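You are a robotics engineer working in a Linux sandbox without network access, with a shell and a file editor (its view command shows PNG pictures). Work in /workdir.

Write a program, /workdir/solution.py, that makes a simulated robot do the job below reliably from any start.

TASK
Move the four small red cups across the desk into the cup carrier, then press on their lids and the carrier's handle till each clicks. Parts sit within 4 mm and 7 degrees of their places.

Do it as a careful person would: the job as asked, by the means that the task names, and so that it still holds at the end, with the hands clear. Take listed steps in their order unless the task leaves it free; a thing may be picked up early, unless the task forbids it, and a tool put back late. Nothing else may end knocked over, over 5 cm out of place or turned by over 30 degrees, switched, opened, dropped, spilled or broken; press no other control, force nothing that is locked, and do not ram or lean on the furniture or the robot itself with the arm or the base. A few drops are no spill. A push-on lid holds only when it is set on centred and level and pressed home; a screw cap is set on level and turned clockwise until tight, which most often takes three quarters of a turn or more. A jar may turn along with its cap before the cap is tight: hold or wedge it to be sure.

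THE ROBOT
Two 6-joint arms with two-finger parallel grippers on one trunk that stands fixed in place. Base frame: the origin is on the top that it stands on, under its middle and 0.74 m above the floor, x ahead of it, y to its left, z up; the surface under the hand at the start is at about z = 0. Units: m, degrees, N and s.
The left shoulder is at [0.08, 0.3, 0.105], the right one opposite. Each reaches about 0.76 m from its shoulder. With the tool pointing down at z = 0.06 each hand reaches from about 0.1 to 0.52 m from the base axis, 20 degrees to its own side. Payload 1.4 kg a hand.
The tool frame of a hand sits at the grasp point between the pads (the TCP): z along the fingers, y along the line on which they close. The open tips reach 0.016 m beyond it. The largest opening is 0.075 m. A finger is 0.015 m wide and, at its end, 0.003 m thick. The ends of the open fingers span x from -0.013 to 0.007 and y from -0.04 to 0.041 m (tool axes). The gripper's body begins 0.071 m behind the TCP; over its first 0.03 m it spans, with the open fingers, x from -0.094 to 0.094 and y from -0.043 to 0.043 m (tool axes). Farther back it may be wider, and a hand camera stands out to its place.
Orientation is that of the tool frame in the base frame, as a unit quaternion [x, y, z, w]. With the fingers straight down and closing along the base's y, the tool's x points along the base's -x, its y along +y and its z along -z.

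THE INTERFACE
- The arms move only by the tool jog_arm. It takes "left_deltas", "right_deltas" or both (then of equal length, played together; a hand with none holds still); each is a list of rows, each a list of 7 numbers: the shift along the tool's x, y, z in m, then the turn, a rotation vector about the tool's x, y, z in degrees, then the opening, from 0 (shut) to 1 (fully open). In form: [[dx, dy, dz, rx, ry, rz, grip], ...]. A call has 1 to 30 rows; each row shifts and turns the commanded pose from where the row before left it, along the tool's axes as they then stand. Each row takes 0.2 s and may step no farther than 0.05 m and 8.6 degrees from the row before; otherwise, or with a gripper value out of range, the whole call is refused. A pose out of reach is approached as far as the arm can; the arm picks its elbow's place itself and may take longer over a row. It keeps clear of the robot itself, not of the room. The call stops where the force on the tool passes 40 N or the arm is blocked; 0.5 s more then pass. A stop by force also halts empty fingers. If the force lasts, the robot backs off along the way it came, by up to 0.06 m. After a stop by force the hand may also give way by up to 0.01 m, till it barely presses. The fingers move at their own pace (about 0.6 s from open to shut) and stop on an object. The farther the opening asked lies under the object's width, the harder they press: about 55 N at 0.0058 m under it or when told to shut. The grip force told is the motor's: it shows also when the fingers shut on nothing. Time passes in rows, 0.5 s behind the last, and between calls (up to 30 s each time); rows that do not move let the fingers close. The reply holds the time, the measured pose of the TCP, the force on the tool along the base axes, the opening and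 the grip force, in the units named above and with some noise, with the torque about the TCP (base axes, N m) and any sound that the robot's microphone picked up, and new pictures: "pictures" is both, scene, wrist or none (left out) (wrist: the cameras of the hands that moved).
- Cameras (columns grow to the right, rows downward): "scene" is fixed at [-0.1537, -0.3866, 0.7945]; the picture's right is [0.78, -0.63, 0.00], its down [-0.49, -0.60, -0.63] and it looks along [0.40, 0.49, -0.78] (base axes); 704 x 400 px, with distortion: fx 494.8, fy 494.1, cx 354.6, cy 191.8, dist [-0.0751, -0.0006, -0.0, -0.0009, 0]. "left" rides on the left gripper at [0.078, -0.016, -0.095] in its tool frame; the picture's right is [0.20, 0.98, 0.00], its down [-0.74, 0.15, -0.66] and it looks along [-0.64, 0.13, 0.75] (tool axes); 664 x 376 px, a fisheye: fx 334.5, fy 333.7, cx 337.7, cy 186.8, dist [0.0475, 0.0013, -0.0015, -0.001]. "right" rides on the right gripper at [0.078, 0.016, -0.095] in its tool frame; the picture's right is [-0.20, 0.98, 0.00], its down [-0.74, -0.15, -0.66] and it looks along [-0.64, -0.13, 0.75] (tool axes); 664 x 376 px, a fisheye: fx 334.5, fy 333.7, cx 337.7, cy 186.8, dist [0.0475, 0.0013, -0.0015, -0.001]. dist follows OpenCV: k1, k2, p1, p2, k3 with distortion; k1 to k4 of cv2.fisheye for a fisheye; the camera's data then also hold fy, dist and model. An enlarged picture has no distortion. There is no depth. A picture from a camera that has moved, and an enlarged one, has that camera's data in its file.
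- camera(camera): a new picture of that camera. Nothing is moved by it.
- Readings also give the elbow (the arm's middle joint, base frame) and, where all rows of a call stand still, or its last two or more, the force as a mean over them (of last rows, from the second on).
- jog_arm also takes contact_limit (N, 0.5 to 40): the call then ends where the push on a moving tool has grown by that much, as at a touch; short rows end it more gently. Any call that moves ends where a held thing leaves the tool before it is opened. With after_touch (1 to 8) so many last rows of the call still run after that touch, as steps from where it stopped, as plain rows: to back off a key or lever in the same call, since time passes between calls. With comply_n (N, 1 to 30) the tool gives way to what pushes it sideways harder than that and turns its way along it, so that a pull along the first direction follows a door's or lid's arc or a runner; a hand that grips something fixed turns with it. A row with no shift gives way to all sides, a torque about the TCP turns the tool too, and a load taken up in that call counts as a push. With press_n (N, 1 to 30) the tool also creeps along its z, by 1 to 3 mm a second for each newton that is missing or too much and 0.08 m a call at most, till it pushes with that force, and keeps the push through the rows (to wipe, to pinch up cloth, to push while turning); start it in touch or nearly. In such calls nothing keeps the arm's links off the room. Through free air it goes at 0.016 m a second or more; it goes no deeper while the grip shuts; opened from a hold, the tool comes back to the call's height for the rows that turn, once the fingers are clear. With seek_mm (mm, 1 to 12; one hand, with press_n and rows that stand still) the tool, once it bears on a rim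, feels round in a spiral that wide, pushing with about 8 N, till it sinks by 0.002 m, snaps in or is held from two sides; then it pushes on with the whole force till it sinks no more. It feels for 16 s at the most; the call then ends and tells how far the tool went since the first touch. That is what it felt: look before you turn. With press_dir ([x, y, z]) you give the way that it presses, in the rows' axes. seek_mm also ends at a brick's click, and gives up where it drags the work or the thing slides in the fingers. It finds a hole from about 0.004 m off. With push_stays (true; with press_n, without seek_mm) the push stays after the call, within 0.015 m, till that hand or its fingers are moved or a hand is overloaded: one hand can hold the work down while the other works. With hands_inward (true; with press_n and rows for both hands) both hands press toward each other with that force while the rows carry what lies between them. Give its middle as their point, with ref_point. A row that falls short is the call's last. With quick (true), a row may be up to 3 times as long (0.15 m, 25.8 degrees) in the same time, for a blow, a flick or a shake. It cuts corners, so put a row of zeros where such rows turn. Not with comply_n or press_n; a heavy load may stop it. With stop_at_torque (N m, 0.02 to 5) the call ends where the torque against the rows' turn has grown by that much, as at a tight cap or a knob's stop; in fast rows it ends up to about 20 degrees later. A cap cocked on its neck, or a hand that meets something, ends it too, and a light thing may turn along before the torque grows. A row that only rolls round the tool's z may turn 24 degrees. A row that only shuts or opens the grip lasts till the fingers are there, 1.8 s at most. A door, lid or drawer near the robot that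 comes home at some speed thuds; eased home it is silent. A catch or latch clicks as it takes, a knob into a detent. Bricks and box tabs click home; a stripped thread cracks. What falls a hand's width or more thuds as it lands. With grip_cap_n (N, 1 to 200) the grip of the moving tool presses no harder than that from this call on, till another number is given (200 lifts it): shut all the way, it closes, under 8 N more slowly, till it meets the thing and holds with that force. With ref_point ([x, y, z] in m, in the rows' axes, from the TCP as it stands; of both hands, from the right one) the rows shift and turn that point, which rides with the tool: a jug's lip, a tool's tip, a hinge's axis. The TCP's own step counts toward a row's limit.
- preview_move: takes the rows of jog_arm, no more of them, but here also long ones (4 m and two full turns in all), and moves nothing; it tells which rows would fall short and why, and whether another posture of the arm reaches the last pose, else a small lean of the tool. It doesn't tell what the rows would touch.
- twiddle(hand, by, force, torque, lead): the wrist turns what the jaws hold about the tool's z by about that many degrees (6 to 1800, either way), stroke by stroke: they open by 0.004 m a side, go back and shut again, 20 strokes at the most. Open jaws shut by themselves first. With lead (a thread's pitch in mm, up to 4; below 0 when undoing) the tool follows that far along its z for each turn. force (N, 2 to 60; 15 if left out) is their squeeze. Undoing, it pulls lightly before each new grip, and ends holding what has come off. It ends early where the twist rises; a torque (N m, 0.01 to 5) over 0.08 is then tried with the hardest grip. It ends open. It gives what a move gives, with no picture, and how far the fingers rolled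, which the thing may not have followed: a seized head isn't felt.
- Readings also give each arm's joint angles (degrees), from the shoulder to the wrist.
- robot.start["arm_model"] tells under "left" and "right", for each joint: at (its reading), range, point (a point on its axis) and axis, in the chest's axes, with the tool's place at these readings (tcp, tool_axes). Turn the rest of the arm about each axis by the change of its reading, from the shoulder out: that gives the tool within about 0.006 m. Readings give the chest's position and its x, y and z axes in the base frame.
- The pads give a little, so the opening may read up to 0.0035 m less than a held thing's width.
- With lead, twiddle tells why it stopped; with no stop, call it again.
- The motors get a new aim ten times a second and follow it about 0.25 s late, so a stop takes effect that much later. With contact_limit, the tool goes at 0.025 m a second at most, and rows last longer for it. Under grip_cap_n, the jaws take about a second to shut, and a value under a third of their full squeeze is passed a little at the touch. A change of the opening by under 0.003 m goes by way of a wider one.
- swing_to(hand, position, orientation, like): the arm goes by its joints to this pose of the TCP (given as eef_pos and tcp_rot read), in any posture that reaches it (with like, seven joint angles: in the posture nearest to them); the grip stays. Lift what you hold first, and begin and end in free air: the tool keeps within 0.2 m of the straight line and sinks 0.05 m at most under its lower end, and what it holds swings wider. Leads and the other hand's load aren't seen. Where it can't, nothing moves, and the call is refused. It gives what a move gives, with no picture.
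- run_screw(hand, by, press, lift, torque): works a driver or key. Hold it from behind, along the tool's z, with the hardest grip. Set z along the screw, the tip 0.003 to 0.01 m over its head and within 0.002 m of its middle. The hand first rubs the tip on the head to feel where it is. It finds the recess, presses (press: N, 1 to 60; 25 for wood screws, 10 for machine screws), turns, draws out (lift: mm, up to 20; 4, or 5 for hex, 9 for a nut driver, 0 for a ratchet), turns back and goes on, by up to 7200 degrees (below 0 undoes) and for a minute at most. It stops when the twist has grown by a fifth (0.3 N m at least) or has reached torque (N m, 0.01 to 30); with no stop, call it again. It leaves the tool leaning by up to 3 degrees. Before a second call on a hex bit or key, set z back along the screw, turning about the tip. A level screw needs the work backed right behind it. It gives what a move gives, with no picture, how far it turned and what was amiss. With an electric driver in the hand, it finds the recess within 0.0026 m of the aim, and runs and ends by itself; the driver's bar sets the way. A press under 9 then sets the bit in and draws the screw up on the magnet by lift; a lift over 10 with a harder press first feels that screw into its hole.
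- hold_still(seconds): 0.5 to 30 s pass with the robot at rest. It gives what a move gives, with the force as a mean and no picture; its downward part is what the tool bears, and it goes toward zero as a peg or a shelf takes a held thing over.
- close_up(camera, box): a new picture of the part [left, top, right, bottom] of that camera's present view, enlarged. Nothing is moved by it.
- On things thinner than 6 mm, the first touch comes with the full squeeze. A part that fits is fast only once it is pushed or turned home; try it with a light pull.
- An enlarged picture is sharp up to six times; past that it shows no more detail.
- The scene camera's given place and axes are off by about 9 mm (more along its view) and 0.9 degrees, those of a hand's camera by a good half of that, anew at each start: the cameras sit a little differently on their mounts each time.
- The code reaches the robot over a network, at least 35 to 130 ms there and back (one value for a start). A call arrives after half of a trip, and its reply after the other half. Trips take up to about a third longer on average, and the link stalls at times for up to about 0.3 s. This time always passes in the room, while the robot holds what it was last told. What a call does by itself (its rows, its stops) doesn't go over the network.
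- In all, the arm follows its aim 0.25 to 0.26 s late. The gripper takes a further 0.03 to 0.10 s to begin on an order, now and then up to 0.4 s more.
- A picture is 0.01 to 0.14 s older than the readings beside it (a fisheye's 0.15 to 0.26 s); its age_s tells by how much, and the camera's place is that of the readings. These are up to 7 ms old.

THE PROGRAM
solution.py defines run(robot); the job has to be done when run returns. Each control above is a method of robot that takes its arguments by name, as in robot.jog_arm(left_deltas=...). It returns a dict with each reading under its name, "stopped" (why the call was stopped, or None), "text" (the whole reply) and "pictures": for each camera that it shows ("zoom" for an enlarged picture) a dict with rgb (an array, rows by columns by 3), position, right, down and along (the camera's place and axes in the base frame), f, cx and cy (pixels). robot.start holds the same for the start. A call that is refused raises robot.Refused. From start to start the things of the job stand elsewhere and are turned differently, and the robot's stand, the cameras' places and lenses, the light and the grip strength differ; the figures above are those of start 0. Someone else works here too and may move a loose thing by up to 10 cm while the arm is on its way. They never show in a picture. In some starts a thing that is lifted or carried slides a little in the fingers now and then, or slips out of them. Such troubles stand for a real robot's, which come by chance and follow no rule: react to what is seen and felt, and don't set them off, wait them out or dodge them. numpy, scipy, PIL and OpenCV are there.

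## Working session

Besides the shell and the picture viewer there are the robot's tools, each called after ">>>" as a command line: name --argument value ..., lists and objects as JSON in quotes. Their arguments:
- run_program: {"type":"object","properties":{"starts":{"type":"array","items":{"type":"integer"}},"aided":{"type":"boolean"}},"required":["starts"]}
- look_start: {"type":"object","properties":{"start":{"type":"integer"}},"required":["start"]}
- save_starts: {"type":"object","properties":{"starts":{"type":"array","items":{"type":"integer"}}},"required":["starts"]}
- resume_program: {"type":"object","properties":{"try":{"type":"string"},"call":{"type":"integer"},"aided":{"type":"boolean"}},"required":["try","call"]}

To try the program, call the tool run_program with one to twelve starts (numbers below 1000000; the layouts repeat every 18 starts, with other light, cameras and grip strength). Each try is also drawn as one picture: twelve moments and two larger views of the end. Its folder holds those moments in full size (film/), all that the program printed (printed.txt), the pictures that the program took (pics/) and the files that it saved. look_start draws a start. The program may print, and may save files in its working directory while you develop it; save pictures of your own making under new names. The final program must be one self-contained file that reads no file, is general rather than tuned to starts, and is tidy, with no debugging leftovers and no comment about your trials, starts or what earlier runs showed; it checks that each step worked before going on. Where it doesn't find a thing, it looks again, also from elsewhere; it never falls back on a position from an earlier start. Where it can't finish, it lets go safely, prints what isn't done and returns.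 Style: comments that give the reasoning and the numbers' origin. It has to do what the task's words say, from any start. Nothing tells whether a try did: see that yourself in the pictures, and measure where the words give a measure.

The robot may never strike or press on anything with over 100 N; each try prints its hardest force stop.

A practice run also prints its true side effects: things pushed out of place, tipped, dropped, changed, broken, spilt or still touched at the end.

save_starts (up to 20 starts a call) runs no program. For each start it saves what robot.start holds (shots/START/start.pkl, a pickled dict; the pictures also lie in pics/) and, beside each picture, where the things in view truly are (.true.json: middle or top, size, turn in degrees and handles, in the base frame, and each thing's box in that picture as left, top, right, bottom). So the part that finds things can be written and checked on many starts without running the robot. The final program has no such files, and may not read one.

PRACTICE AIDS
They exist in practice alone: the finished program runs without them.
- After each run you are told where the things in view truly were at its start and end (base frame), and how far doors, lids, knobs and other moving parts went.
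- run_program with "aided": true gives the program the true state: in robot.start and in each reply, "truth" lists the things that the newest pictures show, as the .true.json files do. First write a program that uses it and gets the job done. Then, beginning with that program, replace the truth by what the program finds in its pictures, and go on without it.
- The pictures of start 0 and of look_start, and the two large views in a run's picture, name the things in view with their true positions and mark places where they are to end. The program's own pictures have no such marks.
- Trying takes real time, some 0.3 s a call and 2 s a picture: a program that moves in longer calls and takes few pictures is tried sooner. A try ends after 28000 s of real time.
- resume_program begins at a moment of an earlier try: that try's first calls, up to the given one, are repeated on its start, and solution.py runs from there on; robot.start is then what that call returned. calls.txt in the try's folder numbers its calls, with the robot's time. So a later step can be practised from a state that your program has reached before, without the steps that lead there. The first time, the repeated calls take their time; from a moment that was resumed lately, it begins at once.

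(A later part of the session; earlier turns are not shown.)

>>> run_program --starts '[2006,2007,2008,2009,2010,2011,2012,2013,2014,2015,2016,2021]'

```text
start 2006: the program ran to its end; ended at 450 s after 290 calls; force stops 0; side effects: none; picture: runs/043_start2006/film.png
truly, at the start (base frame, m): small red cup middle [0.423, 0.297, 0.048], turned 116.0 degrees; small red cup middle [0.369, 0.211, 0.048], turned 76.0 degrees; small red cup middle [0.248, 0.323, 0.048], turned -149.0 degrees; small red cup middle [0.161, 0.207, 0.048], turned -68.0 degrees; small black lid middle [0.34, -0.1, 0.018], turned -90.0 degrees; small black lid middle [0.261, -0.21, 0.018], turned -176.0 degrees; small black lid middle [0.172, -0.156, 0.018], turned -109.0 degrees; small black lid middle [0.439, -0.038, 0.018], turned -91.0 degrees; carrier handle middle [0.415, 0.045, 0.071], turned -90.0 degrees; display module middle [0.38, -0.305, 0.022], turned -90.0 degrees; encoder knob middle [0.38, -0.38, 0.028], turned -90.0 degrees; driver module middle [0.31, -0.281, 0.024], turned -90.0 degrees; driver module middle [0.31, -0.334, 0.024], turned -90.0 degrees; driver module middle [0.31, -0.387, 0.024], turned -90.0 degrees; plug-in relay middle [0.24, -0.3, 0.033], turned -90.0 degrees; plug-in relay middle [0.24, -0.375, 0.033], turned -90.0 degrees
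truly, at the end (base frame, m): small red cup middle [0.232, 0.088, 0.051], turned 63.0 degrees; small red cup middle [0.318, 0.088, 0.051], turned 56.0 degrees; small red cup middle [0.318, 0.002, 0.051], turned 157.0 degrees; small red cup middle [0.233, 0.002, 0.051], turned -116.0 degrees; small black lid middle [0.232, 0.088, 0.092], turned -117.0 degrees; small black lid middle [0.318, 0.002, 0.092], turned -157.0 degrees; small black lid middle [0.318, 0.088, 0.092], turned -73.0 degrees; small black lid middle [0.233, 0.002, 0.092], turned -95.0 degrees; carrier handle middle [0.275, 0.045, 0.088], turned -90.0 degrees; plug-in relay middle [0.24, -0.375, 0.033], turned -90.0 degrees; driver module middle [0.31, -0.387, 0.024], turned -90.0 degrees; plug-in relay middle [0.24, -0.3, 0.033], turned -90.0 degrees; driver module middle [0.31, -0.334, 0.024], turned -90.0 degrees; encoder knob middle [0.38, -0.38, 0.028], turned -90.0 degrees; driver module middle [0.31, -0.281, 0.024], turned -90.0 degrees; display module middle [0.38, -0.305, 0.022], turned -90.0 degrees
Done: the four cups are in the carrier, and their lids and the handle have clicked home.

start 2007: the program ran to its end; ended at 551 s after 345 calls; force stops 0; side effects: none; picture: runs/043_start2007/film.png
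truly, at the start (base frame, m): small red cup middle [0.497, 0.367, 0.048], turned -100.0 degrees; small red cup middle [0.438, 0.242, 0.048], turned -120.0 degrees; small red cup middle [0.328, 0.374, 0.048], turned -54.0 degrees; small red cup middle [0.241, 0.269, 0.048], turned 89.0 degrees; small black lid middle [0.39, -0.05, 0.018], turned -90.0 degrees; small black lid middle [0.435, -0.139, 0.018], turned -17.0 degrees; small black lid middle [0.275, -0.053, 0.018], turned -90.0 degrees; small black lid middle [0.121, -0.119, 0.008], turned -150.0 degrees; carrier handle middle [0.465, 0.095, 0.071], turned -90.0 degrees; driver module middle [0.36, -0.284, 0.024], turned -90.0 degrees; encoder knob middle [0.43, -0.33, 0.028], turned -90.0 degrees; display module middle [0.43, -0.255, 0.022], turned -90.0 degrees; driver module middle [0.36, -0.337, 0.024], turned -90.0 degrees; driver module middle [0.36, -0.231, 0.024], turned -90.0 degrees; plug-in relay middle [0.29, -0.325, 0.033], turned -90.0 degrees; plug-in relay middle [0.29, -0.25, 0.033], turned -90.0 degrees
truly, at the end (base frame, m): small red cup middle [0.283, 0.138, 0.051], turned -139.0 degrees; small red cup middle [0.283, 0.052, 0.051], turned -160.0 degrees; small red cup middle [0.369, 0.138, 0.051], turned -95.0 degrees; small red cup middle [0.369, 0.052, 0.051], turned 47.0 degrees; small black lid middle [0.283, 0.138, 0.092], turned -91.0 degrees; small black lid middle [0.283, 0.052, 0.092], turned 18.0 degrees; small black lid middle [0.369, 0.138, 0.092], turned -55.0 degrees; small black lid middle [0.369, 0.052, 0.092], turned -107.0 degrees; carrier handle middle [0.326, 0.095, 0.088], turned -90.0 degrees; plug-in relay middle [0.29, -0.325, 0.033], turned -90.0 degrees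; driver module middle [0.36, -0.337, 0.024], turned -90.0 degrees; plug-in relay middle [0.29, -0.25, 0.033], turned -90.0 degrees; driver module middle [0.36, -0.284, 0.024], turned -90.0 degrees; controller main board middle [0.35, -0.505, 0.027], turned -90.0 degrees; controller kit board middle [0.36, -0.505, 0.01], turned -90.0 degrees; encoder knob middle [0.43, -0.33, 0.028], turned -90.0 degrees
Trying again: the lid did not go home.
Trying again: the handle did not go home.
Done: the four cups are in the carrier, and their lids and the handle have clicked home.

start 2008: the program ran to its end; ended at 544 s after 319 calls; force stops 0; side effects: none; picture: runs/043_start2008/film.png
truly, at the start (base frame, m): small red cup middle [0.363, 0.294, 0.048], turned -102.0 degrees; small red cup middle [0.388, 0.192, 0.048], turned -120.0 degrees; small red cup middle [0.278, 0.241, 0.048], turned 58.0 degrees; small red cup middle [0.188, 0.304, 0.048], turned -12.0 degrees; small black lid middle [0.34, -0.1, 0.018], turned -90.0 degrees; small black lid middle [0.418, -0.202, 0.018], turned 97.0 degrees; small black lid middle [0.225, -0.103, 0.018], turned -90.0 degrees; small black lid middle [0.218, -0.196, 0.018], turned -90.0 degrees; carrier handle middle [0.415, 0.045, 0.071], turned -90.0 degrees; display module middle [0.38, -0.305, 0.022], turned -90.0 degrees; encoder knob middle [0.38, -0.38, 0.028], turned -90.0 degrees; driver module middle [0.31, -0.281, 0.024], turned -90.0 degrees; driver module middle [0.31, -0.334, 0.024], turned -90.0 degrees; driver module middle [0.31, -0.387, 0.024], turned -90.0 degrees; plug-in relay middle [0.24, -0.3, 0.033], turned -90.0 degrees; plug-in relay middle [0.24, -0.375, 0.033],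 turned -90.0 degrees
truly, at the end (base frame, m): small red cup middle [0.319, 0.088, 0.051], turned -161.0 degrees; small red cup middle [0.232, 0.088, 0.051], turned -153.0 degrees; small red cup middle [0.318, 0.002, 0.051], turned 25.0 degrees; small red cup middle [0.232, 0.002, 0.051], turned -32.0 degrees; small black lid middle [0.232, 0.088, 0.092], turned -116.0 degrees; small black lid middle [0.232, 0.002, 0.092], turned 98.0 degrees; small black lid middle [0.319, 0.088, 0.092], turned -62.0 degrees; small black lid middle [0.318, 0.002, 0.092], turned -66.0 degrees; carrier handle middle [0.275, 0.045, 0.088], turned -90.0 degrees; plug-in relay middle [0.24, -0.375, 0.033], turned -90.0 degrees; driver module middle [0.31, -0.387, 0.024], turned -90.0 degrees; driver module middle [0.31, -0.334, 0.024], turned -90.0 degrees; plug-in relay middle [0.24, -0.3, 0.033], turned -90.0 degrees; encoder knob middle [0.38, -0.38, 0.028], turned -90.0 degrees; driver module middle [0.31, -0.281, 0.024], turned -90.0 degrees; display module middle [0.38, -0.305, 0.022], turned -90.0 degrees
Trying again: the cup did not go home.
Trying again: a cup is not where it was.
Done: the four cups are in the carrier, and their lids and the handle have clicked home.

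start 2009: the program ran to its end; ended at 502 s after 292 calls; force stops 0; side effects: none; picture: runs/043_start2009/film.png
truly, at the start (base frame, m): small red cup middle [0.491, 0.328, 0.048], turned -64.0 degrees; small red cup middle [0.438, 0.192, 0.048], turned -120.0 degrees; small red cup middle [0.339, 0.238, 0.048], turned 99.0 degrees; small red cup middle [0.241, 0.271, 0.048], turned 177.0 degrees; small black lid middle [0.492, -0.196, 0.018], turned 5.0 degrees; small black lid middle [0.379, -0.184, 0.018], turned -5.0 degrees; small black lid middle [0.275, -0.103, 0.018], turned -90.0 degrees; small black lid middle [0.187, -0.192, 0.013], turned -130.0 degrees; carrier handle middle [0.465, 0.045, 0.071], turned -90.0 degrees; display module middle [0.43, -0.305, 0.022], turned -90.0 degrees; driver module middle [0.36, -0.281, 0.024], turned -90.0 degrees; driver module middle [0.36, -0.334, 0.024], turned -90.0 degrees; encoder knob middle [0.43, -0.38, 0.028], turned -90.0 degrees; plug-in relay middle [0.29, -0.3, 0.033], turned -90.0 degrees; driver module middle [0.36, -0.387, 0.024], turned -90.0 degrees; plug-in relay middle [0.29, -0.375, 0.033], turned -90.0 degrees
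truly, at the end (base frame, m): small red cup middle [0.283, 0.088, 0.051], turned -112.0 degrees; small red cup middle [0.282, 0.002, 0.051], turned -153.0 degrees; small red cup middle [0.368, 0.088, 0.051], turned 71.0 degrees; small red cup middle [0.368, 0.002, 0.051], turned 128.0 degrees; small black lid middle [0.368, 0.002, 0.092], turned 36.0 degrees; small black lid middle [0.282, 0.002, 0.092], turned 28.0 degrees; small black lid middle [0.368, 0.088, 0.092], turned -62.0 degrees; small black lid middle [0.283, 0.088, 0.092], turned -63.0 degrees; carrier handle middle [0.325, 0.045, 0.088], turned -90.0 degrees; plug-in relay middle [0.29, -0.375, 0.033], turned -90.0 degrees; plug-in relay middle [0.29, -0.3, 0.033], turned -90.0 degrees; driver module middle [0.36, -0.387, 0.024], turned -90.0 degrees; driver module middle [0.36, -0.334, 0.024], turned -90.0 degrees; driver module middle [0.36, -0.281, 0.024], turned -90.0 degrees; encoder knob middle [0.43, -0.38, 0.028], turned -90.0 degrees; display module middle [0.43, -0.305, 0.022], turned -90.0 degrees
Trying again: a cup is not where it was.
Done: the four cups are in the carrier, and their lids and the handle have clicked home.

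start 2010: the program ran to its end; ended at 502 s after 286 calls; force stops 0; side effects: none; picture: runs/043_start2010/film.png
truly, at the start (base frame, m): small red cup middle [0.484, 0.334, 0.048], turned -88.0 degrees; small red cup middle [0.45, 0.247, 0.048], turned 123.0 degrees; small red cup middle [0.283, 0.334, 0.048], turned 5.0 degrees; small red cup middle [0.354, 0.245, 0.048], turned -8.0 degrees; small black lid middle [0.39, -0.1, 0.018], turned -90.0 degrees; small black lid middle [0.45, -0.186, 0.018], turned 18.0 degrees; small black lid middle [0.3, -0.171, 0.018], turned -81.0 degrees; small black lid middle [0.191, -0.127, 0.014], turned -74.0 degrees; carrier handle middle [0.465, 0.045, 0.071], turned -90.0 degrees; display module middle [0.43, -0.305, 0.022], turned -90.0 degrees; driver module middle [0.36, -0.281, 0.024], turned -90.0 degrees; driver module middle [0.36, -0.334, 0.024], turned -90.0 degrees; encoder knob middle [0.43, -0.38, 0.028], turned -90.0 degrees; plug-in relay middle [0.29, -0.3, 0.033], turned -90.0 degrees; driver module middle [0.36, -0.387, 0.024], turned -90.0 degrees; plug-in relay middle [0.29, -0.375, 0.033], turned -90.0 degrees
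truly, at the end (base frame, m): small red cup middle [0.283, 0.088, 0.051], turned -136.0 degrees; small red cup middle [0.282, 0.002, 0.051], turned 77.0 degrees; small red cup middle [0.368, 0.002, 0.051], turned -49.0 degrees; small red cup middle [0.368, 0.088, 0.051], turned -32.0 degrees; small black lid middle [0.368, 0.002, 0.092], turned -61.0 degrees; small black lid middle [0.282, 0.002, 0.092], turned 55.0 degrees; small black lid middle [0.283, 0.088, 0.092], turned -62.0 degrees; small black lid middle [0.368, 0.088, 0.092], turned -94.0 degrees; carrier handle middle [0.325, 0.045, 0.088], turned -90.0 degrees; plug-in relay middle [0.29, -0.375, 0.033], turned -90.0 degrees; plug-in relay middle [0.29, -0.3, 0.033], turned -90.0 degrees; driver module middle [0.36, -0.387, 0.024], turned -90.0 degrees; driver module middle [0.36, -0.334, 0.024], turned -90.0 degrees; driver module middle [0.36, -0.281, 0.024], turned -90.0 degrees; encoder knob middle [0.43, -0.38, 0.028], turned -90.0 degrees; display module middle [0.43, -0.305, 0.022], turned -90.0 degrees
Done: the four cups are in the carrier, and their lids and the handle have clicked home.

start 2011: the program ran to its end; ended at 492 s after 296 calls; force stops 0; side effects: none; picture: runs/043_start2011/film.png
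truly, at the start (base frame, m): small red cup middle [0.38, 0.321, 0.048], turned 8.0 degrees; small red cup middle [0.388, 0.192, 0.048], turned -120.0 degrees; small red cup middle [0.287, 0.224, 0.048], turned 90.0 degrees; small red cup middle [0.195, 0.21, 0.048], turned 85.0 degrees; small black lid middle [0.34, -0.1, 0.018], turned -90.0 degrees; small black lid middle [0.312, -0.198, 0.018], turned -113.0 degrees; small black lid middle [0.225, -0.103, 0.018], turned -90.0 degrees; small black lid middle [0.218, -0.196, 0.018], turned -90.0 degrees; carrier handle middle [0.415, 0.045, 0.071], turned -90.0 degrees; display module middle [0.38, -0.305, 0.022], turned -90.0 degrees; encoder knob middle [0.38, -0.38, 0.028], turned -90.0 degrees; driver module middle [0.31, -0.281, 0.024], turned -90.0 degrees; driver module middle [0.31, -0.334, 0.024], turned -90.0 degrees; driver module middle [0.31, -0.387, 0.024], turned -90.0 degrees; plug-in relay middle [0.24, -0.3, 0.033], turned -90.0 degrees; plug-in relay middle [0.24, -0.375, 0.033], turned -90.0 degrees
truly, at the end (base frame, m): small red cup middle [0.319, 0.088, 0.051], turned -37.0 degrees; small red cup middle [0.232, 0.087, 0.051], turned -151.0 degrees; small red cup middle [0.319, 0.002, 0.051], turned 57.0 degrees; small red cup middle [0.232, 0.002, 0.051], turned 29.0 degrees; small black lid middle [0.232, 0.087, 0.092], turned -115.0 degrees; small black lid middle [0.232, 0.002, 0.092], turned -73.0 degrees; small black lid middle [0.319, 0.088, 0.092], turned -61.0 degrees; small black lid middle [0.319, 0.002, 0.092], turned -66.0 degrees; carrier handle middle [0.275, 0.045, 0.088], turned -90.0 degrees; plug-in relay middle [0.24, -0.375, 0.033], turned -90.0 degrees; driver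 module middle [0.31, -0.387, 0.024], turned -90.0 degrees; driver module middle [0.31, -0.334, 0.024], turned -90.0 degrees; plug-in relay middle [0.24, -0.3, 0.033], turned -90.0 degrees; encoder knob middle [0.38, -0.38, 0.028], turned -90.0 degrees; driver module middle [0.31, -0.281, 0.024], turned -90.0 degrees; display module middle [0.38, -0.305, 0.022], turned -90.0 degrees
Done: the four cups are in the carrier, and their lids and the handle have clicked home.

start 2012: the program ran to its end; ended at 550 s after 350 calls; force stops 0; side effects: none; picture: runs/043_start2012/film.png
truly, at the start (base frame, m): small red cup middle [0.446, 0.32, 0.048], turned -31.0 degrees; small red cup middle [0.22, 0.311, 0.048], turned -136.0 degrees; small red cup middle [0.338, 0.332, 0.048], turned -28.0 degrees; small red cup middle [0.334, 0.246, 0.048], turned -95.0 degrees; small black lid middle [0.469, -0.072, 0.018], turned -91.0 degrees; small black lid middle [0.382, -0.076, 0.018], turned -90.0 degrees; small black lid middle [0.161, -0.136, 0.008], turned 100.0 degrees; small black lid middle [0.268, -0.146, 0.018], turned -90.0 degrees; carrier handle middle [0.465, 0.095, 0.071], turned -90.0 degrees; driver module middle [0.36, -0.284, 0.024], turned -90.0 degrees; encoder knob middle [0.43, -0.33, 0.028], turned -90.0 degrees; display module middle [0.43, -0.255, 0.022], turned -90.0 degrees; driver module middle [0.36, -0.337, 0.024], turned -90.0 degrees; driver module middle [0.36, -0.231, 0.024], turned -90.0 degrees; plug-in relay middle [0.29, -0.325, 0.033], turned -90.0 degrees; plug-in relay middle [0.29, -0.25, 0.033], turned -90.0 degrees
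truly, at the end (base frame, m): small red cup middle [0.283, 0.138, 0.051], turned -72.0 degrees; small red cup middle [0.369, 0.052, 0.051], turned 141.0 degrees; small red cup middle [0.369, 0.138, 0.051], turned -93.0 degrees; small red cup middle [0.283, 0.052, 0.051], turned -131.0 degrees; small black lid middle [0.283, 0.052, 0.092], turned -63.0 degrees; small black lid middle [0.369, 0.052, 0.092], turned -94.0 degrees; small black lid middle [0.369, 0.138, 0.092], turned 149.0 degrees; small black lid middle [0.283, 0.138, 0.092], turned -62.0 degrees; carrier handle middle [0.325, 0.095, 0.088], turned -90.0 degrees; plug-in relay middle [0.29, -0.325, 0.033], turned -90.0 degrees; driver module middle [0.36, -0.337, 0.024], turned -90.0 degrees; plug-in relay middle [0.29, -0.25, 0.033], turned -90.0 degrees; driver module middle [0.36, -0.284, 0.024], turned -90.0 degrees; controller main board middle [0.35, -0.505, 0.027], turned -90.0 degrees; controller kit board middle [0.36, -0.505, 0.01], turned -90.0 degrees; encoder knob middle [0.43, -0.33, 0.028], turned -90.0 degrees
Trying again: the cup did not go home.
Trying again: the lid did not go home.
Done: the four cups are in the carrier, and their lids and the handle have clicked home.

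start 2013: the program ran to its end; ended at 414 s after 256 calls; force stops 0; side effects: none; picture: runs/043_start2013/film.png
truly, at the start (base frame, m): small red cup middle [0.414, 0.401, 0.048], turned -124.0 degrees; small red cup middle [0.438, 0.292, 0.048], turned -120.0 degrees; small red cup middle [0.29, 0.397, 0.048], turned 179.0 degrees; small red cup middle [0.274, 0.305, 0.048], turned 172.0 degrees; small black lid middle [0.39, 0.0, 0.018], turned -90.0 degrees; small black lid middle [0.413, -0.104, 0.018], turned 94.0 degrees; small black lid middle [0.192, -0.023, 0.014], turned 99.0 degrees; small black lid middle [0.302, -0.087, 0.018], turned -109.0 degrees; carrier handle middle [0.465, 0.145, 0.071], turned -90.0 degrees; encoder knob middle [0.43, -0.28, 0.028], turned -90.0 degrees; driver module middle [0.36, -0.287, 0.024], turned -90.0 degrees; driver module middle [0.36, -0.234, 0.024], turned -90.0 degrees; display module middle [0.43, -0.205, 0.022], turned -90.0 degrees; plug-in relay middle [0.29, -0.275, 0.033], turned -90.0 degrees; driver module middle [0.36, -0.181, 0.024], turned -90.0 degrees; plug-in relay middle [0.29, -0.2, 0.033], turned -90.0 degrees
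truly, at the end (base frame, m): small red cup middle [0.283, 0.102, 0.051], turned 178.0 degrees; small red cup middle [0.283, 0.188, 0.051], turned -145.0 degrees; small red cup middle [0.369, 0.188, 0.051], turned 135.0 degrees; small red cup middle [0.369, 0.102, 0.051], turned 138.0 degrees; small black lid middle [0.283, 0.188, 0.092], turned -90.0 degrees; small black lid middle [0.283, 0.102, 0.092], turned 100.0 degrees; small black lid middle [0.369, 0.102, 0.092], turned 102.0 degrees; small black lid middle [0.369, 0.188, 0.092], turned -73.0 degrees; carrier handle middle [0.325, 0.145, 0.088], turned -90.0 degrees; plug-in relay middle [0.29, -0.275, 0.033], turned -90.0 degrees; controller main board middle [0.35, -0.455, 0.027], turned -90.0 degrees; controller kit board middle [0.36, -0.455, 0.01], turned -90.0 degrees; driver module middle [0.36, -0.287, 0.024], turned -90.0 degrees; plug-in relay middle [0.29, -0.2, 0.033], turned -90.0 degrees; driver module middle [0.36, -0.234, 0.024], turned -90.0 degrees; encoder knob middle [0.43, -0.28, 0.028], turned -90.0 degrees
Done: the four cups are in the carrier, and their lids and the handle have clicked home.

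start 2014: the program ran to its end; ended at 450 s after 298 calls; force stops 0; side effects: none; picture: runs/043_start2014/film.png
truly, at the start (base frame, m): small red cup middle [0.399, 0.481, 0.048], turned -165.0 degrees; small red cup middle [0.388, 0.392, 0.048], turned -120.0 degrees; small red cup middle [0.318, 0.481, 0.048], turned -102.0 degrees; small red cup middle [0.173, 0.478, 0.048], turned 173.0 degrees; small black lid middle [0.325, 0.064, 0.018], turned 103.0 degrees; small black lid middle [0.429, 0.037, 0.018], turned 179.0 degrees; small black lid middle [0.228, 0.018, 0.018], turned -100.0 degrees; small black lid middle [0.022, 0.125, 0.008], turned 124.0 degrees; carrier handle middle [0.411, 0.245, 0.072], turned -90.0 degrees; encoder knob middle [0.38, -0.18, 0.028], turned -90.0 degrees; controller main board middle [0.3, -0.355, 0.027], turned -90.0 degrees; controller kit board middle [0.31, -0.355, 0.01], turned -90.0 degrees; cup leaflet middle [0.582, 0.26, 0.133], turned -90.0 degrees; driver module middle [0.31, -0.187, 0.024], turned -90.0 degrees; cup practice board middle [0.31, 0.26, 0.015], turned -90.0 degrees; cup carrier middle [0.275, 0.245, 0.029], turned -90.0 degrees
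truly, at the end (base frame, m): small red cup middle [0.232, 0.288, 0.051], turned 177.0 degrees; small red cup middle [0.232, 0.202, 0.051], turned -165.0 degrees; small red cup middle [0.319, 0.288, 0.051], turned -140.0 degrees; small red cup middle [0.319, 0.202, 0.051], turned 93.0 degrees; small black lid middle [0.232, 0.288, 0.092], turned 155.0 degrees; small black lid middle [0.319, 0.202, 0.092], turned -152.0 degrees; small black lid middle [0.319, 0.288, 0.092], turned -44.0 degrees; small black lid middle [0.232, 0.202, 0.092], turned -106.0 degrees; carrier handle middle [0.275, 0.245, 0.088], turned -90.0 degrees; controller main board middle [0.3, -0.355, 0.027], turned -90.0 degrees; controller kit board middle [0.31, -0.355, 0.01], turned -90.0 degrees; cup carrier middle [0.275, 0.245, 0.029], turned -90.0 degrees; cup practice board middle [0.31, 0.26, 0.015], turned -90.0 degrees; plug-in relay middle [0.24, -0.175, 0.033], turned -90.0 degrees; driver module middle [0.31, -0.187, 0.024], turned -90.0 degrees; encoder knob middle [0.38, -0.18, 0.028], turned -90.0 degrees
Done: the four cups are in the carrier, and their lids and the handle have clicked home.

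start 2015: the program ran to its end; ended at 405 s after 276 calls; force stops 0; side effects: none; picture: runs/043_start2015/film.png
truly, at the start (base frame, m): small red cup middle [0.455, 0.324, 0.048], turned 178.0 degrees; small red cup middle [0.489, 0.239, 0.048], turned 78.0 degrees; small red cup middle [0.279, 0.34, 0.048], turned 132.0 degrees; small red cup middle [0.334, 0.246, 0.048], turned -95.0 degrees; small black lid middle [0.39, -0.05, 0.018], turned -90.0 degrees; small black lid middle [0.338, -0.145, 0.018], turned -15.0 degrees; small black lid middle [0.275, -0.053, 0.018], turned -90.0 degrees; small black lid middle [0.137, -0.1, 0.008], turned -103.0 degrees; carrier handle middle [0.465, 0.095, 0.071], turned -90.0 degrees; encoder knob middle [0.43, -0.33, 0.028], turned -90.0 degrees; driver module middle [0.36, -0.284, 0.024], turned -90.0 degrees; display module middle [0.43, -0.255, 0.022], turned -90.0 degrees; driver module middle [0.36, -0.337, 0.024], turned -90.0 degrees; driver module middle [0.36, -0.231, 0.024], turned -90.0 degrees; plug-in relay middle [0.29, -0.325, 0.033], turned -90.0 degrees; plug-in relay middle [0.29, -0.25, 0.033], turned -90.0 degrees
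truly, at the end (base frame, m): small red cup middle [0.282, 0.051, 0.051], turned 126.0 degrees; small red cup middle [0.282, 0.138, 0.051], turned 52.0 degrees; small red cup middle [0.369, 0.052, 0.051], turned 83.0 degrees; small red cup middle [0.369, 0.138, 0.051], turned -111.0 degrees; small black lid middle [0.369, 0.052, 0.092], turned -97.0 degrees; small black lid middle [0.282, 0.051, 0.092], turned -4.0 degrees; small black lid middle [0.369, 0.138, 0.092], turned -59.0 degrees; small black lid middle [0.282, 0.138, 0.092], turned -60.0 degrees; carrier handle middle [0.325, 0.095, 0.088], turned -90.0 degrees; plug-in relay middle [0.29, -0.325, 0.033], turned -90.0 degrees; driver module middle [0.36, -0.337, 0.024], turned -90.0 degrees; plug-in relay middle [0.29, -0.25, 0.033], turned -90.0 degrees; driver module middle [0.36, -0.284, 0.024], turned -90.0 degrees; controller main board middle [0.35, -0.505, 0.027], turned -90.0 degrees; controller kit board middle [0.36, -0.505, 0.01], turned -90.0 degrees; encoder knob middle [0.43, -0.33, 0.028], turned -90.0 degrees
Done: the four cups are in the carrier, and their lids and the handle have clicked home.

start 2016: the program ran to its end; ended at 529 s after 305 calls; force stops 0; side effects: none; picture: runs/043_start2016/film.png
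truly, at the start (base frame, m): small red cup middle [0.364, 0.329, 0.048], turned -179.0 degrees; small red cup middle [0.433, 0.228, 0.048], turned -141.0 degrees; small red cup middle [0.24, 0.342, 0.048], turned 104.0 degrees; small red cup middle [0.184, 0.234, 0.048], turned -112.0 degrees; small black lid middle [0.421, -0.169, 0.018], turned -93.0 degrees; small black lid middle [0.342, -0.135, 0.018], turned -178.0 degrees; small black lid middle [0.225, -0.103, 0.018], turned -90.0 degrees; small black lid middle [0.14, -0.166, 0.014], turned -106.0 degrees; carrier handle middle [0.415, 0.045, 0.071], turned -90.0 degrees; display module middle [0.38, -0.305, 0.022], turned -90.0 degrees; encoder knob middle [0.38, -0.38, 0.028], turned -90.0 degrees; driver module middle [0.31, -0.281, 0.024], turned -90.0 degrees; driver module middle [0.31, -0.334, 0.024], turned -90.0 degrees; driver module middle [0.31, -0.387, 0.024], turned -90.0 degrees; plug-in relay middle [0.24, -0.3, 0.033], turned -90.0 degrees; plug-in relay middle [0.24, -0.375, 0.033], turned -90.0 degrees
truly, at the end (base frame, m): small red cup middle [0.319, 0.088, 0.051], turned 138.0 degrees; small red cup middle [0.232, 0.087, 0.051], turned -179.0 degrees; small red cup middle [0.318, 0.002, 0.051], turned 25.0 degrees; small red cup middle [0.232, 0.002, 0.051], turned -177.0 degrees; small black lid middle [0.232, 0.002, 0.092], turned -51.0 degrees; small black lid middle [0.232, 0.087, 0.092], turned 174.0 degrees; small black lid middle [0.319, 0.088, 0.092], turned -62.0 degrees; small black lid middle [0.318, 0.002, 0.092], turned -54.0 degrees; carrier handle middle [0.275, 0.045, 0.088], turned -91.0 degrees; plug-in relay middle [0.24, -0.375, 0.033], turned -90.0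 degrees; driver module middle [0.31, -0.387, 0.024], turned -90.0 degrees; plug-in relay middle [0.24, -0.3, 0.033], turned -90.0 degrees; driver module middle [0.31, -0.334, 0.024], turned -90.0 degrees; encoder knob middle [0.38, -0.38, 0.028], turned -90.0 degrees; driver module middle [0.31, -0.281, 0.024], turned -90.0 degrees; display module middle [0.38, -0.305, 0.022], turned -90.0 degrees
Done: the four cups are in the carrier, and their lids and the handle have clicked home.

start 2021: the program ran to its end; ended at 553 s after 320 calls; force stops 0; side effects: none; picture: runs/043_start2021/film.png
truly, at the start (base frame, m): small red cup middle [0.363, 0.319, 0.048], turned -55.0 degrees; small red cup middle [0.388, 0.192, 0.048], turned -120.0 degrees; small red cup middle [0.172, 0.223, 0.048], turned -24.0 degrees; small red cup middle [0.267, 0.316, 0.048], turned 177.0 degrees; small black lid middle [0.321, -0.127, 0.018], turned -89.0 degrees; small black lid middle [0.422, -0.202, 0.018], turned -104.0 degrees; small black lid middle [0.225, -0.103, 0.018], turned -90.0 degrees; small black lid middle [0.197, -0.192, 0.018], turned -74.0 degrees; carrier handle middle [0.415, 0.045, 0.071], turned -90.0 degrees; display module middle [0.38, -0.305, 0.022], turned -90.0 degrees; encoder knob middle [0.38, -0.38, 0.028], turned -90.0 degrees; driver module middle [0.31, -0.281, 0.024], turned -90.0 degrees; driver module middle [0.31, -0.334, 0.024], turned -90.0 degrees; driver module middle [0.31, -0.387, 0.024], turned -90.0 degrees; plug-in relay middle [0.24, -0.3, 0.033], turned -90.0 degrees; plug-in relay middle [0.24, -0.375, 0.033], turned -90.0 degrees
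truly, at the end (base frame, m): small red cup middle [0.32, 0.088, 0.051], turned -96.0 degrees; small red cup middle [0.235, 0.087, 0.051], turned -151.0 degrees; small red cup middle [0.235, 0.001, 0.051], turned -80.0 degrees; small red cup middle [0.321, 0.002, 0.051], turned 122.0 degrees; small black lid middle [0.235, 0.087, 0.092], turned -96.0 degrees; small black lid middle [0.235, 0.001, 0.092], turned -103.0 degrees; small black lid middle [0.32, 0.088, 0.092], turned -60.0 degrees; small black lid middle [0.321, 0.002, 0.092], turned -47.0 degrees; carrier handle middle [0.278, 0.044, 0.088], turned -89.0 degrees; plug-in relay middle [0.24, -0.375, 0.033], turned -90.0 degrees; driver module middle [0.31, -0.387, 0.024], turned -90.0 degrees; plug-in relay middle [0.24, -0.3, 0.033], turned -90.0 degrees; driver module middle [0.31, -0.334, 0.024], turned -90.0 degrees; encoder knob middle [0.38, -0.38, 0.028], turned -90.0 degrees; driver module middle [0.31, -0.281, 0.024], turned -90.0 degrees; display module middle [0.38, -0.305, 0.022], turned -90.0 degrees
Done: the four cups are in the carrier, and their lids and the handle have clicked home.
```

```bash
cd /workdir; cmp solution.py dev/final_043.py && echo same; wc solution.py; ls runs | tail -15; ls runs/043_start2021
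```

```text
same
 1480 10331 80377 solution.py
042_start16
042_start3
042_start5
043_start2006
043_start2007
043_start2008
043_start2009
043_start2010
043_start2011
043_start2012
043_start2013
043_start2014
043_start2015
043_start2016
043_start2021
calls.txt
film
film.png
pics
printed.txt
solution.py
```

```bash
cd /workdir; sed -n 1,420p solution.py
```

```text
"""Puts four cups into a carrier, clicks their lids on, and clicks the carrier's handle in.

The joints are soft and the readings lie millimetres and degrees off the truth, so no place is
taken on trust: the hand's camera measures the held part and its seat in one picture, by fitting
their known outlines to the picture's edges, and the hand moves by the difference.
Lengths are in metres, angles in radians unless they are said to be degrees.
"""
from contextlib import suppress

import cv2
import numpy as np
from scipy.optimize import least_squares
from scipy.spatial.transform import Rotation

X, Y, Z = np.eye(3)
DEG = np.pi / 180


class Setback(Exception):
    """Something is not as expected, so the step begins anew with a fresh look."""


class Failed(Exception):
    """The job cannot be finished; the text says why."""


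# ------------------------------------------------------------------------------------ geometry

def length(v):
    return np.linalg.norm(v, axis=-1)


def unit(v):
    return v / (length(v)[..., None] + 1e-12)


def turn(vector):
    """Rotation matrix of a rotation vector."""
    return cv2.Rodrigues(np.asarray(vector, float))[0]


def turn_vector(matrix):
    return Rotation.from_matrix(matrix).as_rotvec()


def swing(a, b):
    """The shortest rotation, as a vector, that lays the unit vector a on b."""
    axis = np.cross(a, b)
    return unit(axis) * np.arctan2(length(axis), a @ b)


def heading(v):
    return np.arctan2(v[1], v[0])


def grid(*axes):
    return np.stack(np.meshgrid(*axes, indexing='ij'), -1).reshape(-1, len(axes))


def pointing(yaw, pitch):
    """Tool axes with a level closing line and the fingers leaning by pitch toward yaw."""
    return turn(yaw * Z) @ turn((np.pi - pitch) * Y)


class Pose:
    """A place p with axes R (as columns). Calling it takes points from its frame to the outer one."""

    def __init__(self, p=(0, 0, 0), R=np.eye(3)):
        self.p, self.R = np.array(p, float), np.array(R, float)

    def __call__(self, points):
        return points @ self.R.T + self.p

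    def __matmul__(self, other):
        return Pose(self(other.p), self.R @ other.R)

    def inverse(self):
        return Pose(-self.p @ self.R, self.R.T)

    def moved(self, shift, rotation=(0, 0, 0)):
        """Shifted, and turned about its own origin, both in the outer frame's axes."""
        return Pose(self.p + shift, turn(rotation) @ self.R)

    def less(self, other):
        """The shift and the rotation vector that take the other pose to this one."""
        return np.r_[self.p - other.p, turn_vector(self.R @ other.R.T)]


QUARTER = Pose(R=turn(np.pi / 2 * Z))


# -------------------------------------------------------------------------------------- shapes
# Sizes of the kit's parts and of the fingers, measured in enlarged pictures. A part's origin is
# the middle of its foot. outline(eye) gives points on its visible edges, the outward normals there
# and the colour cue that falls off across each; solid(points) tells which points lie within it.
#   lean     how far off upright it may stand, as the spread of a fit
#   support  the share of its outline that must lie on edges for it to count as found
#   hull     points on its outside, for keeping it clear of things while it is carried
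#   gaps     the least and the greatest finger gap at which it is held: its width, less the give
#   squeeze  the grip in N: light for the paper cup, firm for what is pressed home through the fingers
#   entry    how far its foot sinks from the edge of its seat until it is home
#   stages   the heights over that edge at which the camera measures it against its seat

DARK, RED, ORANGE, GREY, HIDDEN = range(5)
MAT = 0.010                # top of the mat; the bare desk is at 0


def edge(eye, points, tangents, outward, cue, bulge=0.0):
    """One stretch of outline; bulge is the radius to which the edge is rounded."""
    normals = unit(np.cross(tangents, points - eye))
    normals *= np.copysign(1, (normals * outward).sum(-1))[:, None]
    return points + bulge * normals, normals, np.full(len(points), cue)


def ring(eye, centre, radius, cue, bulge=0.0, count=48, facing=1):
    angle = (np.arange(count) + 0.5) * 2 * np.pi / count
    out = np.c_[np.cos(angle), np.sin(angle), 0 * angle]
    return edge(eye, centre + radius * out, np.cross(Z, out), facing * out, cue, bulge)


def line(eye, a, b, outward, cue, step=0.004):
    count = max(2, round(length(np.subtract(b, a)) / step))
    share = (np.arange(count)[:, None] + 0.5) / count
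    return edge(eye, a + share * np.subtract(b, a), np.subtract(b, a), outward, cue)


def hoops(*sizes):
    """Eight points on each of these circles (radius, z)."""
    return np.array([(r * np.cos(a), r * np.sin(a), z) for r, z in sizes for a in np.arange(8) * np.pi / 4])


def joined(stretches):
    return tuple(np.concatenate(column) for column in zip(*stretches))


def visible(shape, eye):
    """The shape's outline, less what the shape itself covers."""
    points, normals, cues = shape.outline(eye)
    steps = np.r_[0.0005:0.012:0.001, 0.012:0.13:0.003][:, None, None]
    beside, sight = points + 0.0002 * normals, unit(eye - points)
    shown = ~shape.solid(beside + steps * sight).any(0)
    if shape.cue in (DARK, ORANGE):            # all of one colour: an edge also needs a free background
        shown &= ~shape.solid(beside - steps * sight).any(0)
    return points[shown], normals[shown], cues[shown]


class Cup:
    name, cue, radius, height = 'cup', RED, 0.0295, 0.076
    lean, support = 0.04, 0.6
    hull, gaps, squeeze = hoops((0.022, 0), (0.026, 0.038), (0.03, 0.076)), (0.042, 0.06), 6
    entry, stages = 0.0335, (0.025, 0.008, 0.004)
    rim, foot, flare = 0.02845, 0.02065, 0.1048      # middle of the rolled rim; wall r = foot + flare z

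    def outline(self, eye):
        # The wall's two sides as seen from the eye are where its tangent planes touch the cone.
        cosine = np.clip((self.foot + self.flare * eye[2]) / max(length(eye[:2]), 1e-6), -1, 1)
        points, normals, cues = ring(eye, (self.height - 0.001) * Z, self.rim, GREY, 0.001, 64)
        # Between them the rim is seen against the wall, so there it is the red that ends.
        near = unit(points[:, :2]) @ unit(eye[:2]) > cosine + 0.1
        normals[near], cues[near] = -normals[near], RED
        # The red print begins 2.3 mm above the foot.
        stretches = [(points, normals, cues), ring(eye, 0.0023 * Z, 0.0209, RED)]
        for angle in heading(eye) + np.array([-1, 1]) * np.arccos(cosine):
            out = turn(angle * Z) @ X
            ends = [(self.foot + self.flare * z) * out + z * Z for z in (0.006, 0.068)]
            stretches.append(line(eye, *ends, out, RED))
        return joined(stretches)

    def solid(self, points):
        z = points[..., 2]
        return length(points[..., :2]) < np.interp(z, (0, 0.074), (0.0204, 0.0281), 0, 0)


class Lid:
    name, cue, radius, height = 'lid', DARK, 0.031, 0.016
    lean, support = 0.15, 0.78                       # it may lie aslant on the mat's edge
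    hull, gaps, squeeze = hoops((0.031, 0), (0.026, 0.016)), (0.046, 0.064), 30
    entry, stages = 0.006, (0.03, 0.01, 0.005)
    rings = ((0.0305, 0.0005, 0.0005), (0.0287, 0.0046, 0.002), (0.0237, 0.0139, 0.002))  # r, z, bulge

    def outline(self, eye):
        return joined([ring(eye, z * Z, r, DARK, bulge, 64) for r, z, bulge in self.rings])

    def solid(self, points):
        z = points[..., 2]
        radius = np.interp(z, (0, 0.005, 0.0066, 0.0145, 0.0158), (0.0308, 0.0305, 0.0275, 0.0254, 0.0237), 0, 0)
        return length(points[..., :2]) < radius


class Handle:
    """A flat part in its x-z plane: a loop on a stem, which ends in the tab that clicks."""
    name, cue, radius, height = 'handle', ORANGE, 0.036, 0.118
    lean, support = 0.05, 0.7
    hull = np.vstack([grid((-0.012, 0.012), (0,), (0, 0.04)), grid((-0.036, 0.036), (0,), (0.08, 0.118))])
    gaps, squeeze = (0.0025, 0.012), 45
    entry, stages = 0.018, (0.075, 0.03, 0.008, 0.005)
    # Slabs with rounded corners: half width, half thickness, bottom, top, corner radius.
    tab, stem = (0.0079, 0.0024, 0, 0.0182, 0), (0.0118, 0.0035, 0.0182, 0.085, 0)
    loop, window = (0.0359, 0.0035, 0.081, 0.118, 0.008), (0.0265, 0.0035, 0.090, 0.109, 0.003)

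    def __init__(self, free):
        self.slabs = [self.stem, self.loop] + [self.tab] * free       # the tab shows only out of a slot

    def outline(self, eye):
        stretches = []
        for slab in (*self.slabs, self.window):
            (width, half, low, top, corner), sign = slab, -1 if slab is self.window else 1
            middle, inner = (low + top) / 2 * Z, np.array([width - corner, 0, (top - low) / 2 - corner])
            for out, along in ((X, Z), (-X, Z), (Z, X), (-Z, X)):
                side, reach = middle + out * (inner + corner), along * inner
                stretches += [line(eye, side - reach + half * face, side + reach + half * face, sign * out + face,
                                   ORANGE, 0.003) for face in (-Y, Y)]
            # Seen edge on, it ends where the line of sight grazes a corner.
            for quarter in grid((-1, 1), (0,), (-1, 1)) if sign > 0 else ():
                centre = middle + quarter * inner
                out = unit(np.cross(Y, centre - eye))
                out *= np.sign(out @ quarter)
                if (out * quarter >= 0).all():
                    point = centre + corner * out
                    stretches.append(line(eye, point - 0.8 * half * Y, point + 0.8 * half * Y, out, ORANGE, 0.0008))
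        return joined(stretches)

    def solid(self, points):
        def within(width, half, low, top, corner):
            x = np.maximum(np.abs(points[..., 0]) - width + corner, 0)
            z = np.maximum(np.abs(points[..., 2] - (low + top) / 2) - (top - low) / 2 + corner, 0)
            return (np.abs(points[..., 1]) < half) & (np.hypot(x, z) <= corner)
        return np.any([within(*slab) for slab in self.slabs], 0) & ~within(*self.window)


class Seat:
    """The place of a part's foot in the carrier's frame."""

    def __init__(self, shape, place):
        self.shape, self.place, self.filled = shape, place, False


class Carrier:
    """The top plate with four holes and the slot (along x), and the parts that sit in it so far."""
    name, cue, radius, height = 'carrier', GREY, 0.082, 0.037
    lean, support = 0.05, 0.6
    holes = grid((-0.0431, 0.0431), (-0.0431, 0.0431), (0.0035,))     # where the cups' feet rest
    hole_radius, corner, slot = 0.0243, 0.016, (0.008, 0.0025)

    def __init__(self):
        self.seats = ([Seat(CUP, hole) for hole in self.holes]
                      + [Seat(LID, hole + (CUP.height - LID.entry) * Z) for hole in self.holes]
                      + [Seat(HANDLE, (self.height - HANDLE.entry) * Z)])

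    @property
    def parts(self):
        return [(seat.shape, seat.place) for seat in self.seats if seat.filled]

    def empty(self, shape=None):
        """The empty seats, for this shape or for any, in the task's order."""
        return [seat for seat in self.seats if not seat.filled and shape in (None, seat.shape)]

    def outline(self, eye):
        top, straight = self.height * Z, self.radius - self.corner
        stretches = [ring(eye, hole * (1, 1, 0) + top, self.hole_radius, GREY, count=32, facing=-1)
                     for hole in self.holes]
        for out, along in ((X, Y), (-X, Y), (Y, X), (-Y, X)):
            middle = top + self.radius * out
            stretches.append(line(eye, middle - straight * along, middle + straight * along, out, GREY, 0.007))
            middle, reach = top + out * (*self.slot, 0), 0.8 * along * (*self.slot, 0)
            stretches.append(line(eye, middle - reach, middle + reach, out, DARK, 0.002))
        for shape, place in self.parts:
            points, normals, cues = visible(shape, eye - place)
            above = points[:, 2] + place[2] > self.height
            stretches.append((points[above] + place, normals[above], cues[above]))
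        return joined(stretches)

    def solid(self, points):
        inside = np.zeros(points.shape[:-1], bool)
        for shape, place in self.parts:
            inside |= shape.solid(points - place)
        return inside


class Squeezed:
    """A held part: the fingers narrow a paper cup along its y axis, and the plate hides what has sunk in."""

    def __init__(self, shape, gap, sunk=0.0):
        self.shape = FREE_HANDLE if shape is HANDLE else shape
        # A cup's rim measures 0.90 of its own width when taken at a gap of 49 mm, and 0.94 at 52 mm.
        # It stays so if the cup rides up and the pads close in on its wall.
        width = 0.28 + 12.7 * gap if shape is CUP else 1
        self.cue, self.height, self.scale, self.sunk = shape.cue, shape.height, np.array([1, width, 1]), sunk

    def outline(self, eye):
        points, normals, cues = self.shape.outline(eye / self.scale)
        above = points[:, 2] > self.sunk - 0.001
        return points[above] * self.scale, unit(normals[above] / self.scale), cues[above]

    def solid(self, points):
        return self.shape.solid(points / self.scale)


class Fingers:
    """Both fingers in the tool frame, as cross sections: z, x of the back edge, thickness.

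    The table is their outline as the hand's camera sees it, ample toward the foot to mask them;
    the bulk is their size as seen from the side, for keeping them clear of things.
    """
    cue, height, front = DARK, 0.0, 0.0065
    table = np.array([(16, -7.2, 2.4), (13, -9.6, 2.9), (8, -14.3, 3.8), (0, -20.7, 5.2), (-10, -27.3, 7),
                      (-20, -33.9, 11), (-30, -55, 21), (-43, -94, 28)]) / 1000
    bulk = np.array([(16, -7, 2.5), (8, -14, 3), (0, -21, 4), (-10, -31, 5), (-20, -42, 6), (-30, -53, 9),
                     (-40, -65, 12), (-50, -94, 16), (-66, -94, 18)]) / 1000

    def __init__(self, gap):
        self.gap = gap

    def corners(self, side):
        """The corners of one finger's cross sections: inner back, outer front, inner front, outer back."""
        z, back, thick = self.table.T
        inner, outer = side * self.gap / 2 + 0 * z, side * (self.gap / 2 + thick)
        front = self.front + 0 * z
        return [np.c_[x, y, z] for x, y in ((back, inner), (front, outer), (front, inner), (back, outer))]

    def outline(self, eye):
        stretches = []
        for side in (-1, 1):
            inner, outer, front, _ = self.corners(side)
            stretches += [line(eye, inner[i], inner[i + 1], -side * Y - X, DARK, 0.003) for i in range(5)]
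            stretches += [line(eye, outer[i], outer[i + 1], side * Y, DARK, 0.003) for i in range(4)]
            stretches.append(line(eye, front[0], outer[0], Z, DARK))
        return joined(stretches)

    def solid(self, points):
        return np.zeros(points.shape[:-1], bool)


CUP, LID, HANDLE, FREE_HANDLE = Cup(), Lid(), Handle(free=False), Handle(free=True)


# -------------------------------------------------------------------------------------- vision

def camera_pose(picture):
    axes = np.array([picture['right'], picture['down'], picture['along']]).T
    return Pose(picture['position'], Rotation.from_matrix(axes).as_matrix())


class View:
    """A picture with its camera's pose, in which known shapes are searched for and measured."""

    def __init__(self, picture, pose):
        self.pose, self.lens, self.dist = pose, picture.get('model'), picture.get('dist')
        self.focal = np.array([picture['f'], picture.get('fy', picture['f'])])
        self.centre = np.array([picture['cx'], picture['cy']])
        self.rgb = cv2.GaussianBlur(picture['rgb'].astype(np.float32), (0, 0), 0.8)
        r, g, b = cv2.split(self.rgb)
        most, least = np.maximum(np.maximum(r, g), b), np.minimum(np.minimum(r, g), b)
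        # The cues are ratios, so that exposure drops out, scaled to change by about 1 across a good edge.
        self.cues = np.dstack([-np.log(most + 10) / 0.7, np.maximum(r - g, 0) / (r + g + 20) / 0.4,
                               np.clip(np.minimum(2 * (g - b), r - g - 0.7 * b) / (r + 20) / 0.25, 0, 1),
                               np.clip(1.6 - (most - least) / (most + 10) / 0.2, 0, 1), 0 * r])
        self.cues[[0, -1], :, HIDDEN] = self.cues[:, [0, -1], HIDDEN] = 1
        # The level from which a cue counts as that colour; black is half as bright as the brighter parts.
        self.least = {DARK: np.percentile(self.cues[::4, ::4, DARK], 25) + 1, RED: 0.8, ORANGE: 0.6, GREY: 0.6}

    def pixels(self, points):
        c = (points - self.pose.p) @ self.pose.R
        u = c[..., :2] / np.maximum(c[..., 2:], 1e-4)
        r2, k = (u * u).sum(-1, keepdims=True) + 1e-12, self.dist
        if self.lens == 'fisheye':
            angle = np.arctan(np.sqrt(r2))
            u = u * angle / np.sqrt(r2) * np.polyval([*k[::-1], 1], angle * angle)
        elif self.lens:
            u = u * np.polyval([k[4], k[1], k[0], 1], np.minimum(r2, 2))
        return u * self.focal + self.centre

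    def cues_at(self, points):
        rows, columns = self.rgb.shape[:2]
        u = np.clip(self.pixels(points) + 0.5, 0, (columns - 1, rows - 1)).astype(int)
        return self.cues[u[..., 1], u[..., 0]]

    def hide(self, points, margin=4, hidden=1):
        """Marks as hidden, or as shown again, the hull of these points and margin pixels round it."""
        points = points[(points - self.pose.p) @ self.pose.R[:, 2] > 0.01]
        if len(points) > 2:
            hull = cv2.convexHull(np.clip(self.pixels(points), -4000, 4000).astype(np.int32))
            mask = np.zeros(self.rgb.shape[:2], np.uint8)
            cv2.fillConvexPoly(mask, hull, 1)
            cv2.polylines(mask, [hull], True, 1, 2 * margin + 1)
            self.cues[mask > 0, HIDDEN] = hidden

    def outline(self, shape, pose):
        points, normals, cues = visible(shape, pose.inverse()(self.pose.p))
        return pose(points), normals @ pose.R.T, cues

    def contrast(self, points, normals, cues, reach):
        """How well (0..1) the picture changes as it should across each point, and whether it shows."""
        inner, outer = self.cues_at(points - reach * normals), self.cues_at(points + reach * normals)
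        drop = inner - outer
        drop[..., GREY] = inner[..., GREY] * np.minimum(4 * np.abs(drop[..., DARK]) + drop[..., GREY], 1)
        value = np.clip(drop[..., np.arange(len(cues)), cues], 0, 1)
        return value, inner[..., HIDDEN] + outer[..., HIDDEN] == 0

    def match(self, shape, pose, shifts, reach):
        """A score (0..1) for each shift of the shape; what is hidden counts as a poor match."""
        outline = self.outline(shape, pose)
        points, normals, cues = (column[::max(1, len(column) // 50)] for column in outline)
        value, shown = self.contrast(points + shifts[:, None], normals, cues, reach)
        return np.where(shown, value, 0.25).mean(1)

    def edges(self, points, normals, cues, width):
        """For each point: pixels to the best edge within width, pixels per metre, found, shown."""
        at = self.pixels(points)
        along = unit(self.pixels(points + 1e-4 * np.cross(normals, points - self.pose.p)) - at)
        across = along[:, ::-1] * (1, -1)
        scale = ((self.pixels(points + 1e-5 * normals) - at) * across).sum(1) / 1e-5
        across, scale = across * np.sign(scale)[:, None], np.maximum(np.abs(scale), 1)
        offsets = np.arange(-width - 1, width + 1.01, 0.5)
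        path = (at[:, None] + offsets[:, None] * across[:, None]).astype(np.float32)
        profile = sum(cv2.remap(self.rgb, path + side * along[:, None].astype(np.float32), None,
                                cv2.INTER_LINEAR, borderMode=cv2.BORDER_REPLICATE) for side in (-1, 0, 1)) / 3
        slope = length(profile[:, 2:] - profile[:, :-2])
        before, here, after = slope[:, :-2], slope[:, 1:-1], slope[:, 2:]
        offsets, step = offsets[2:-2], normals / scale[:, None]
```

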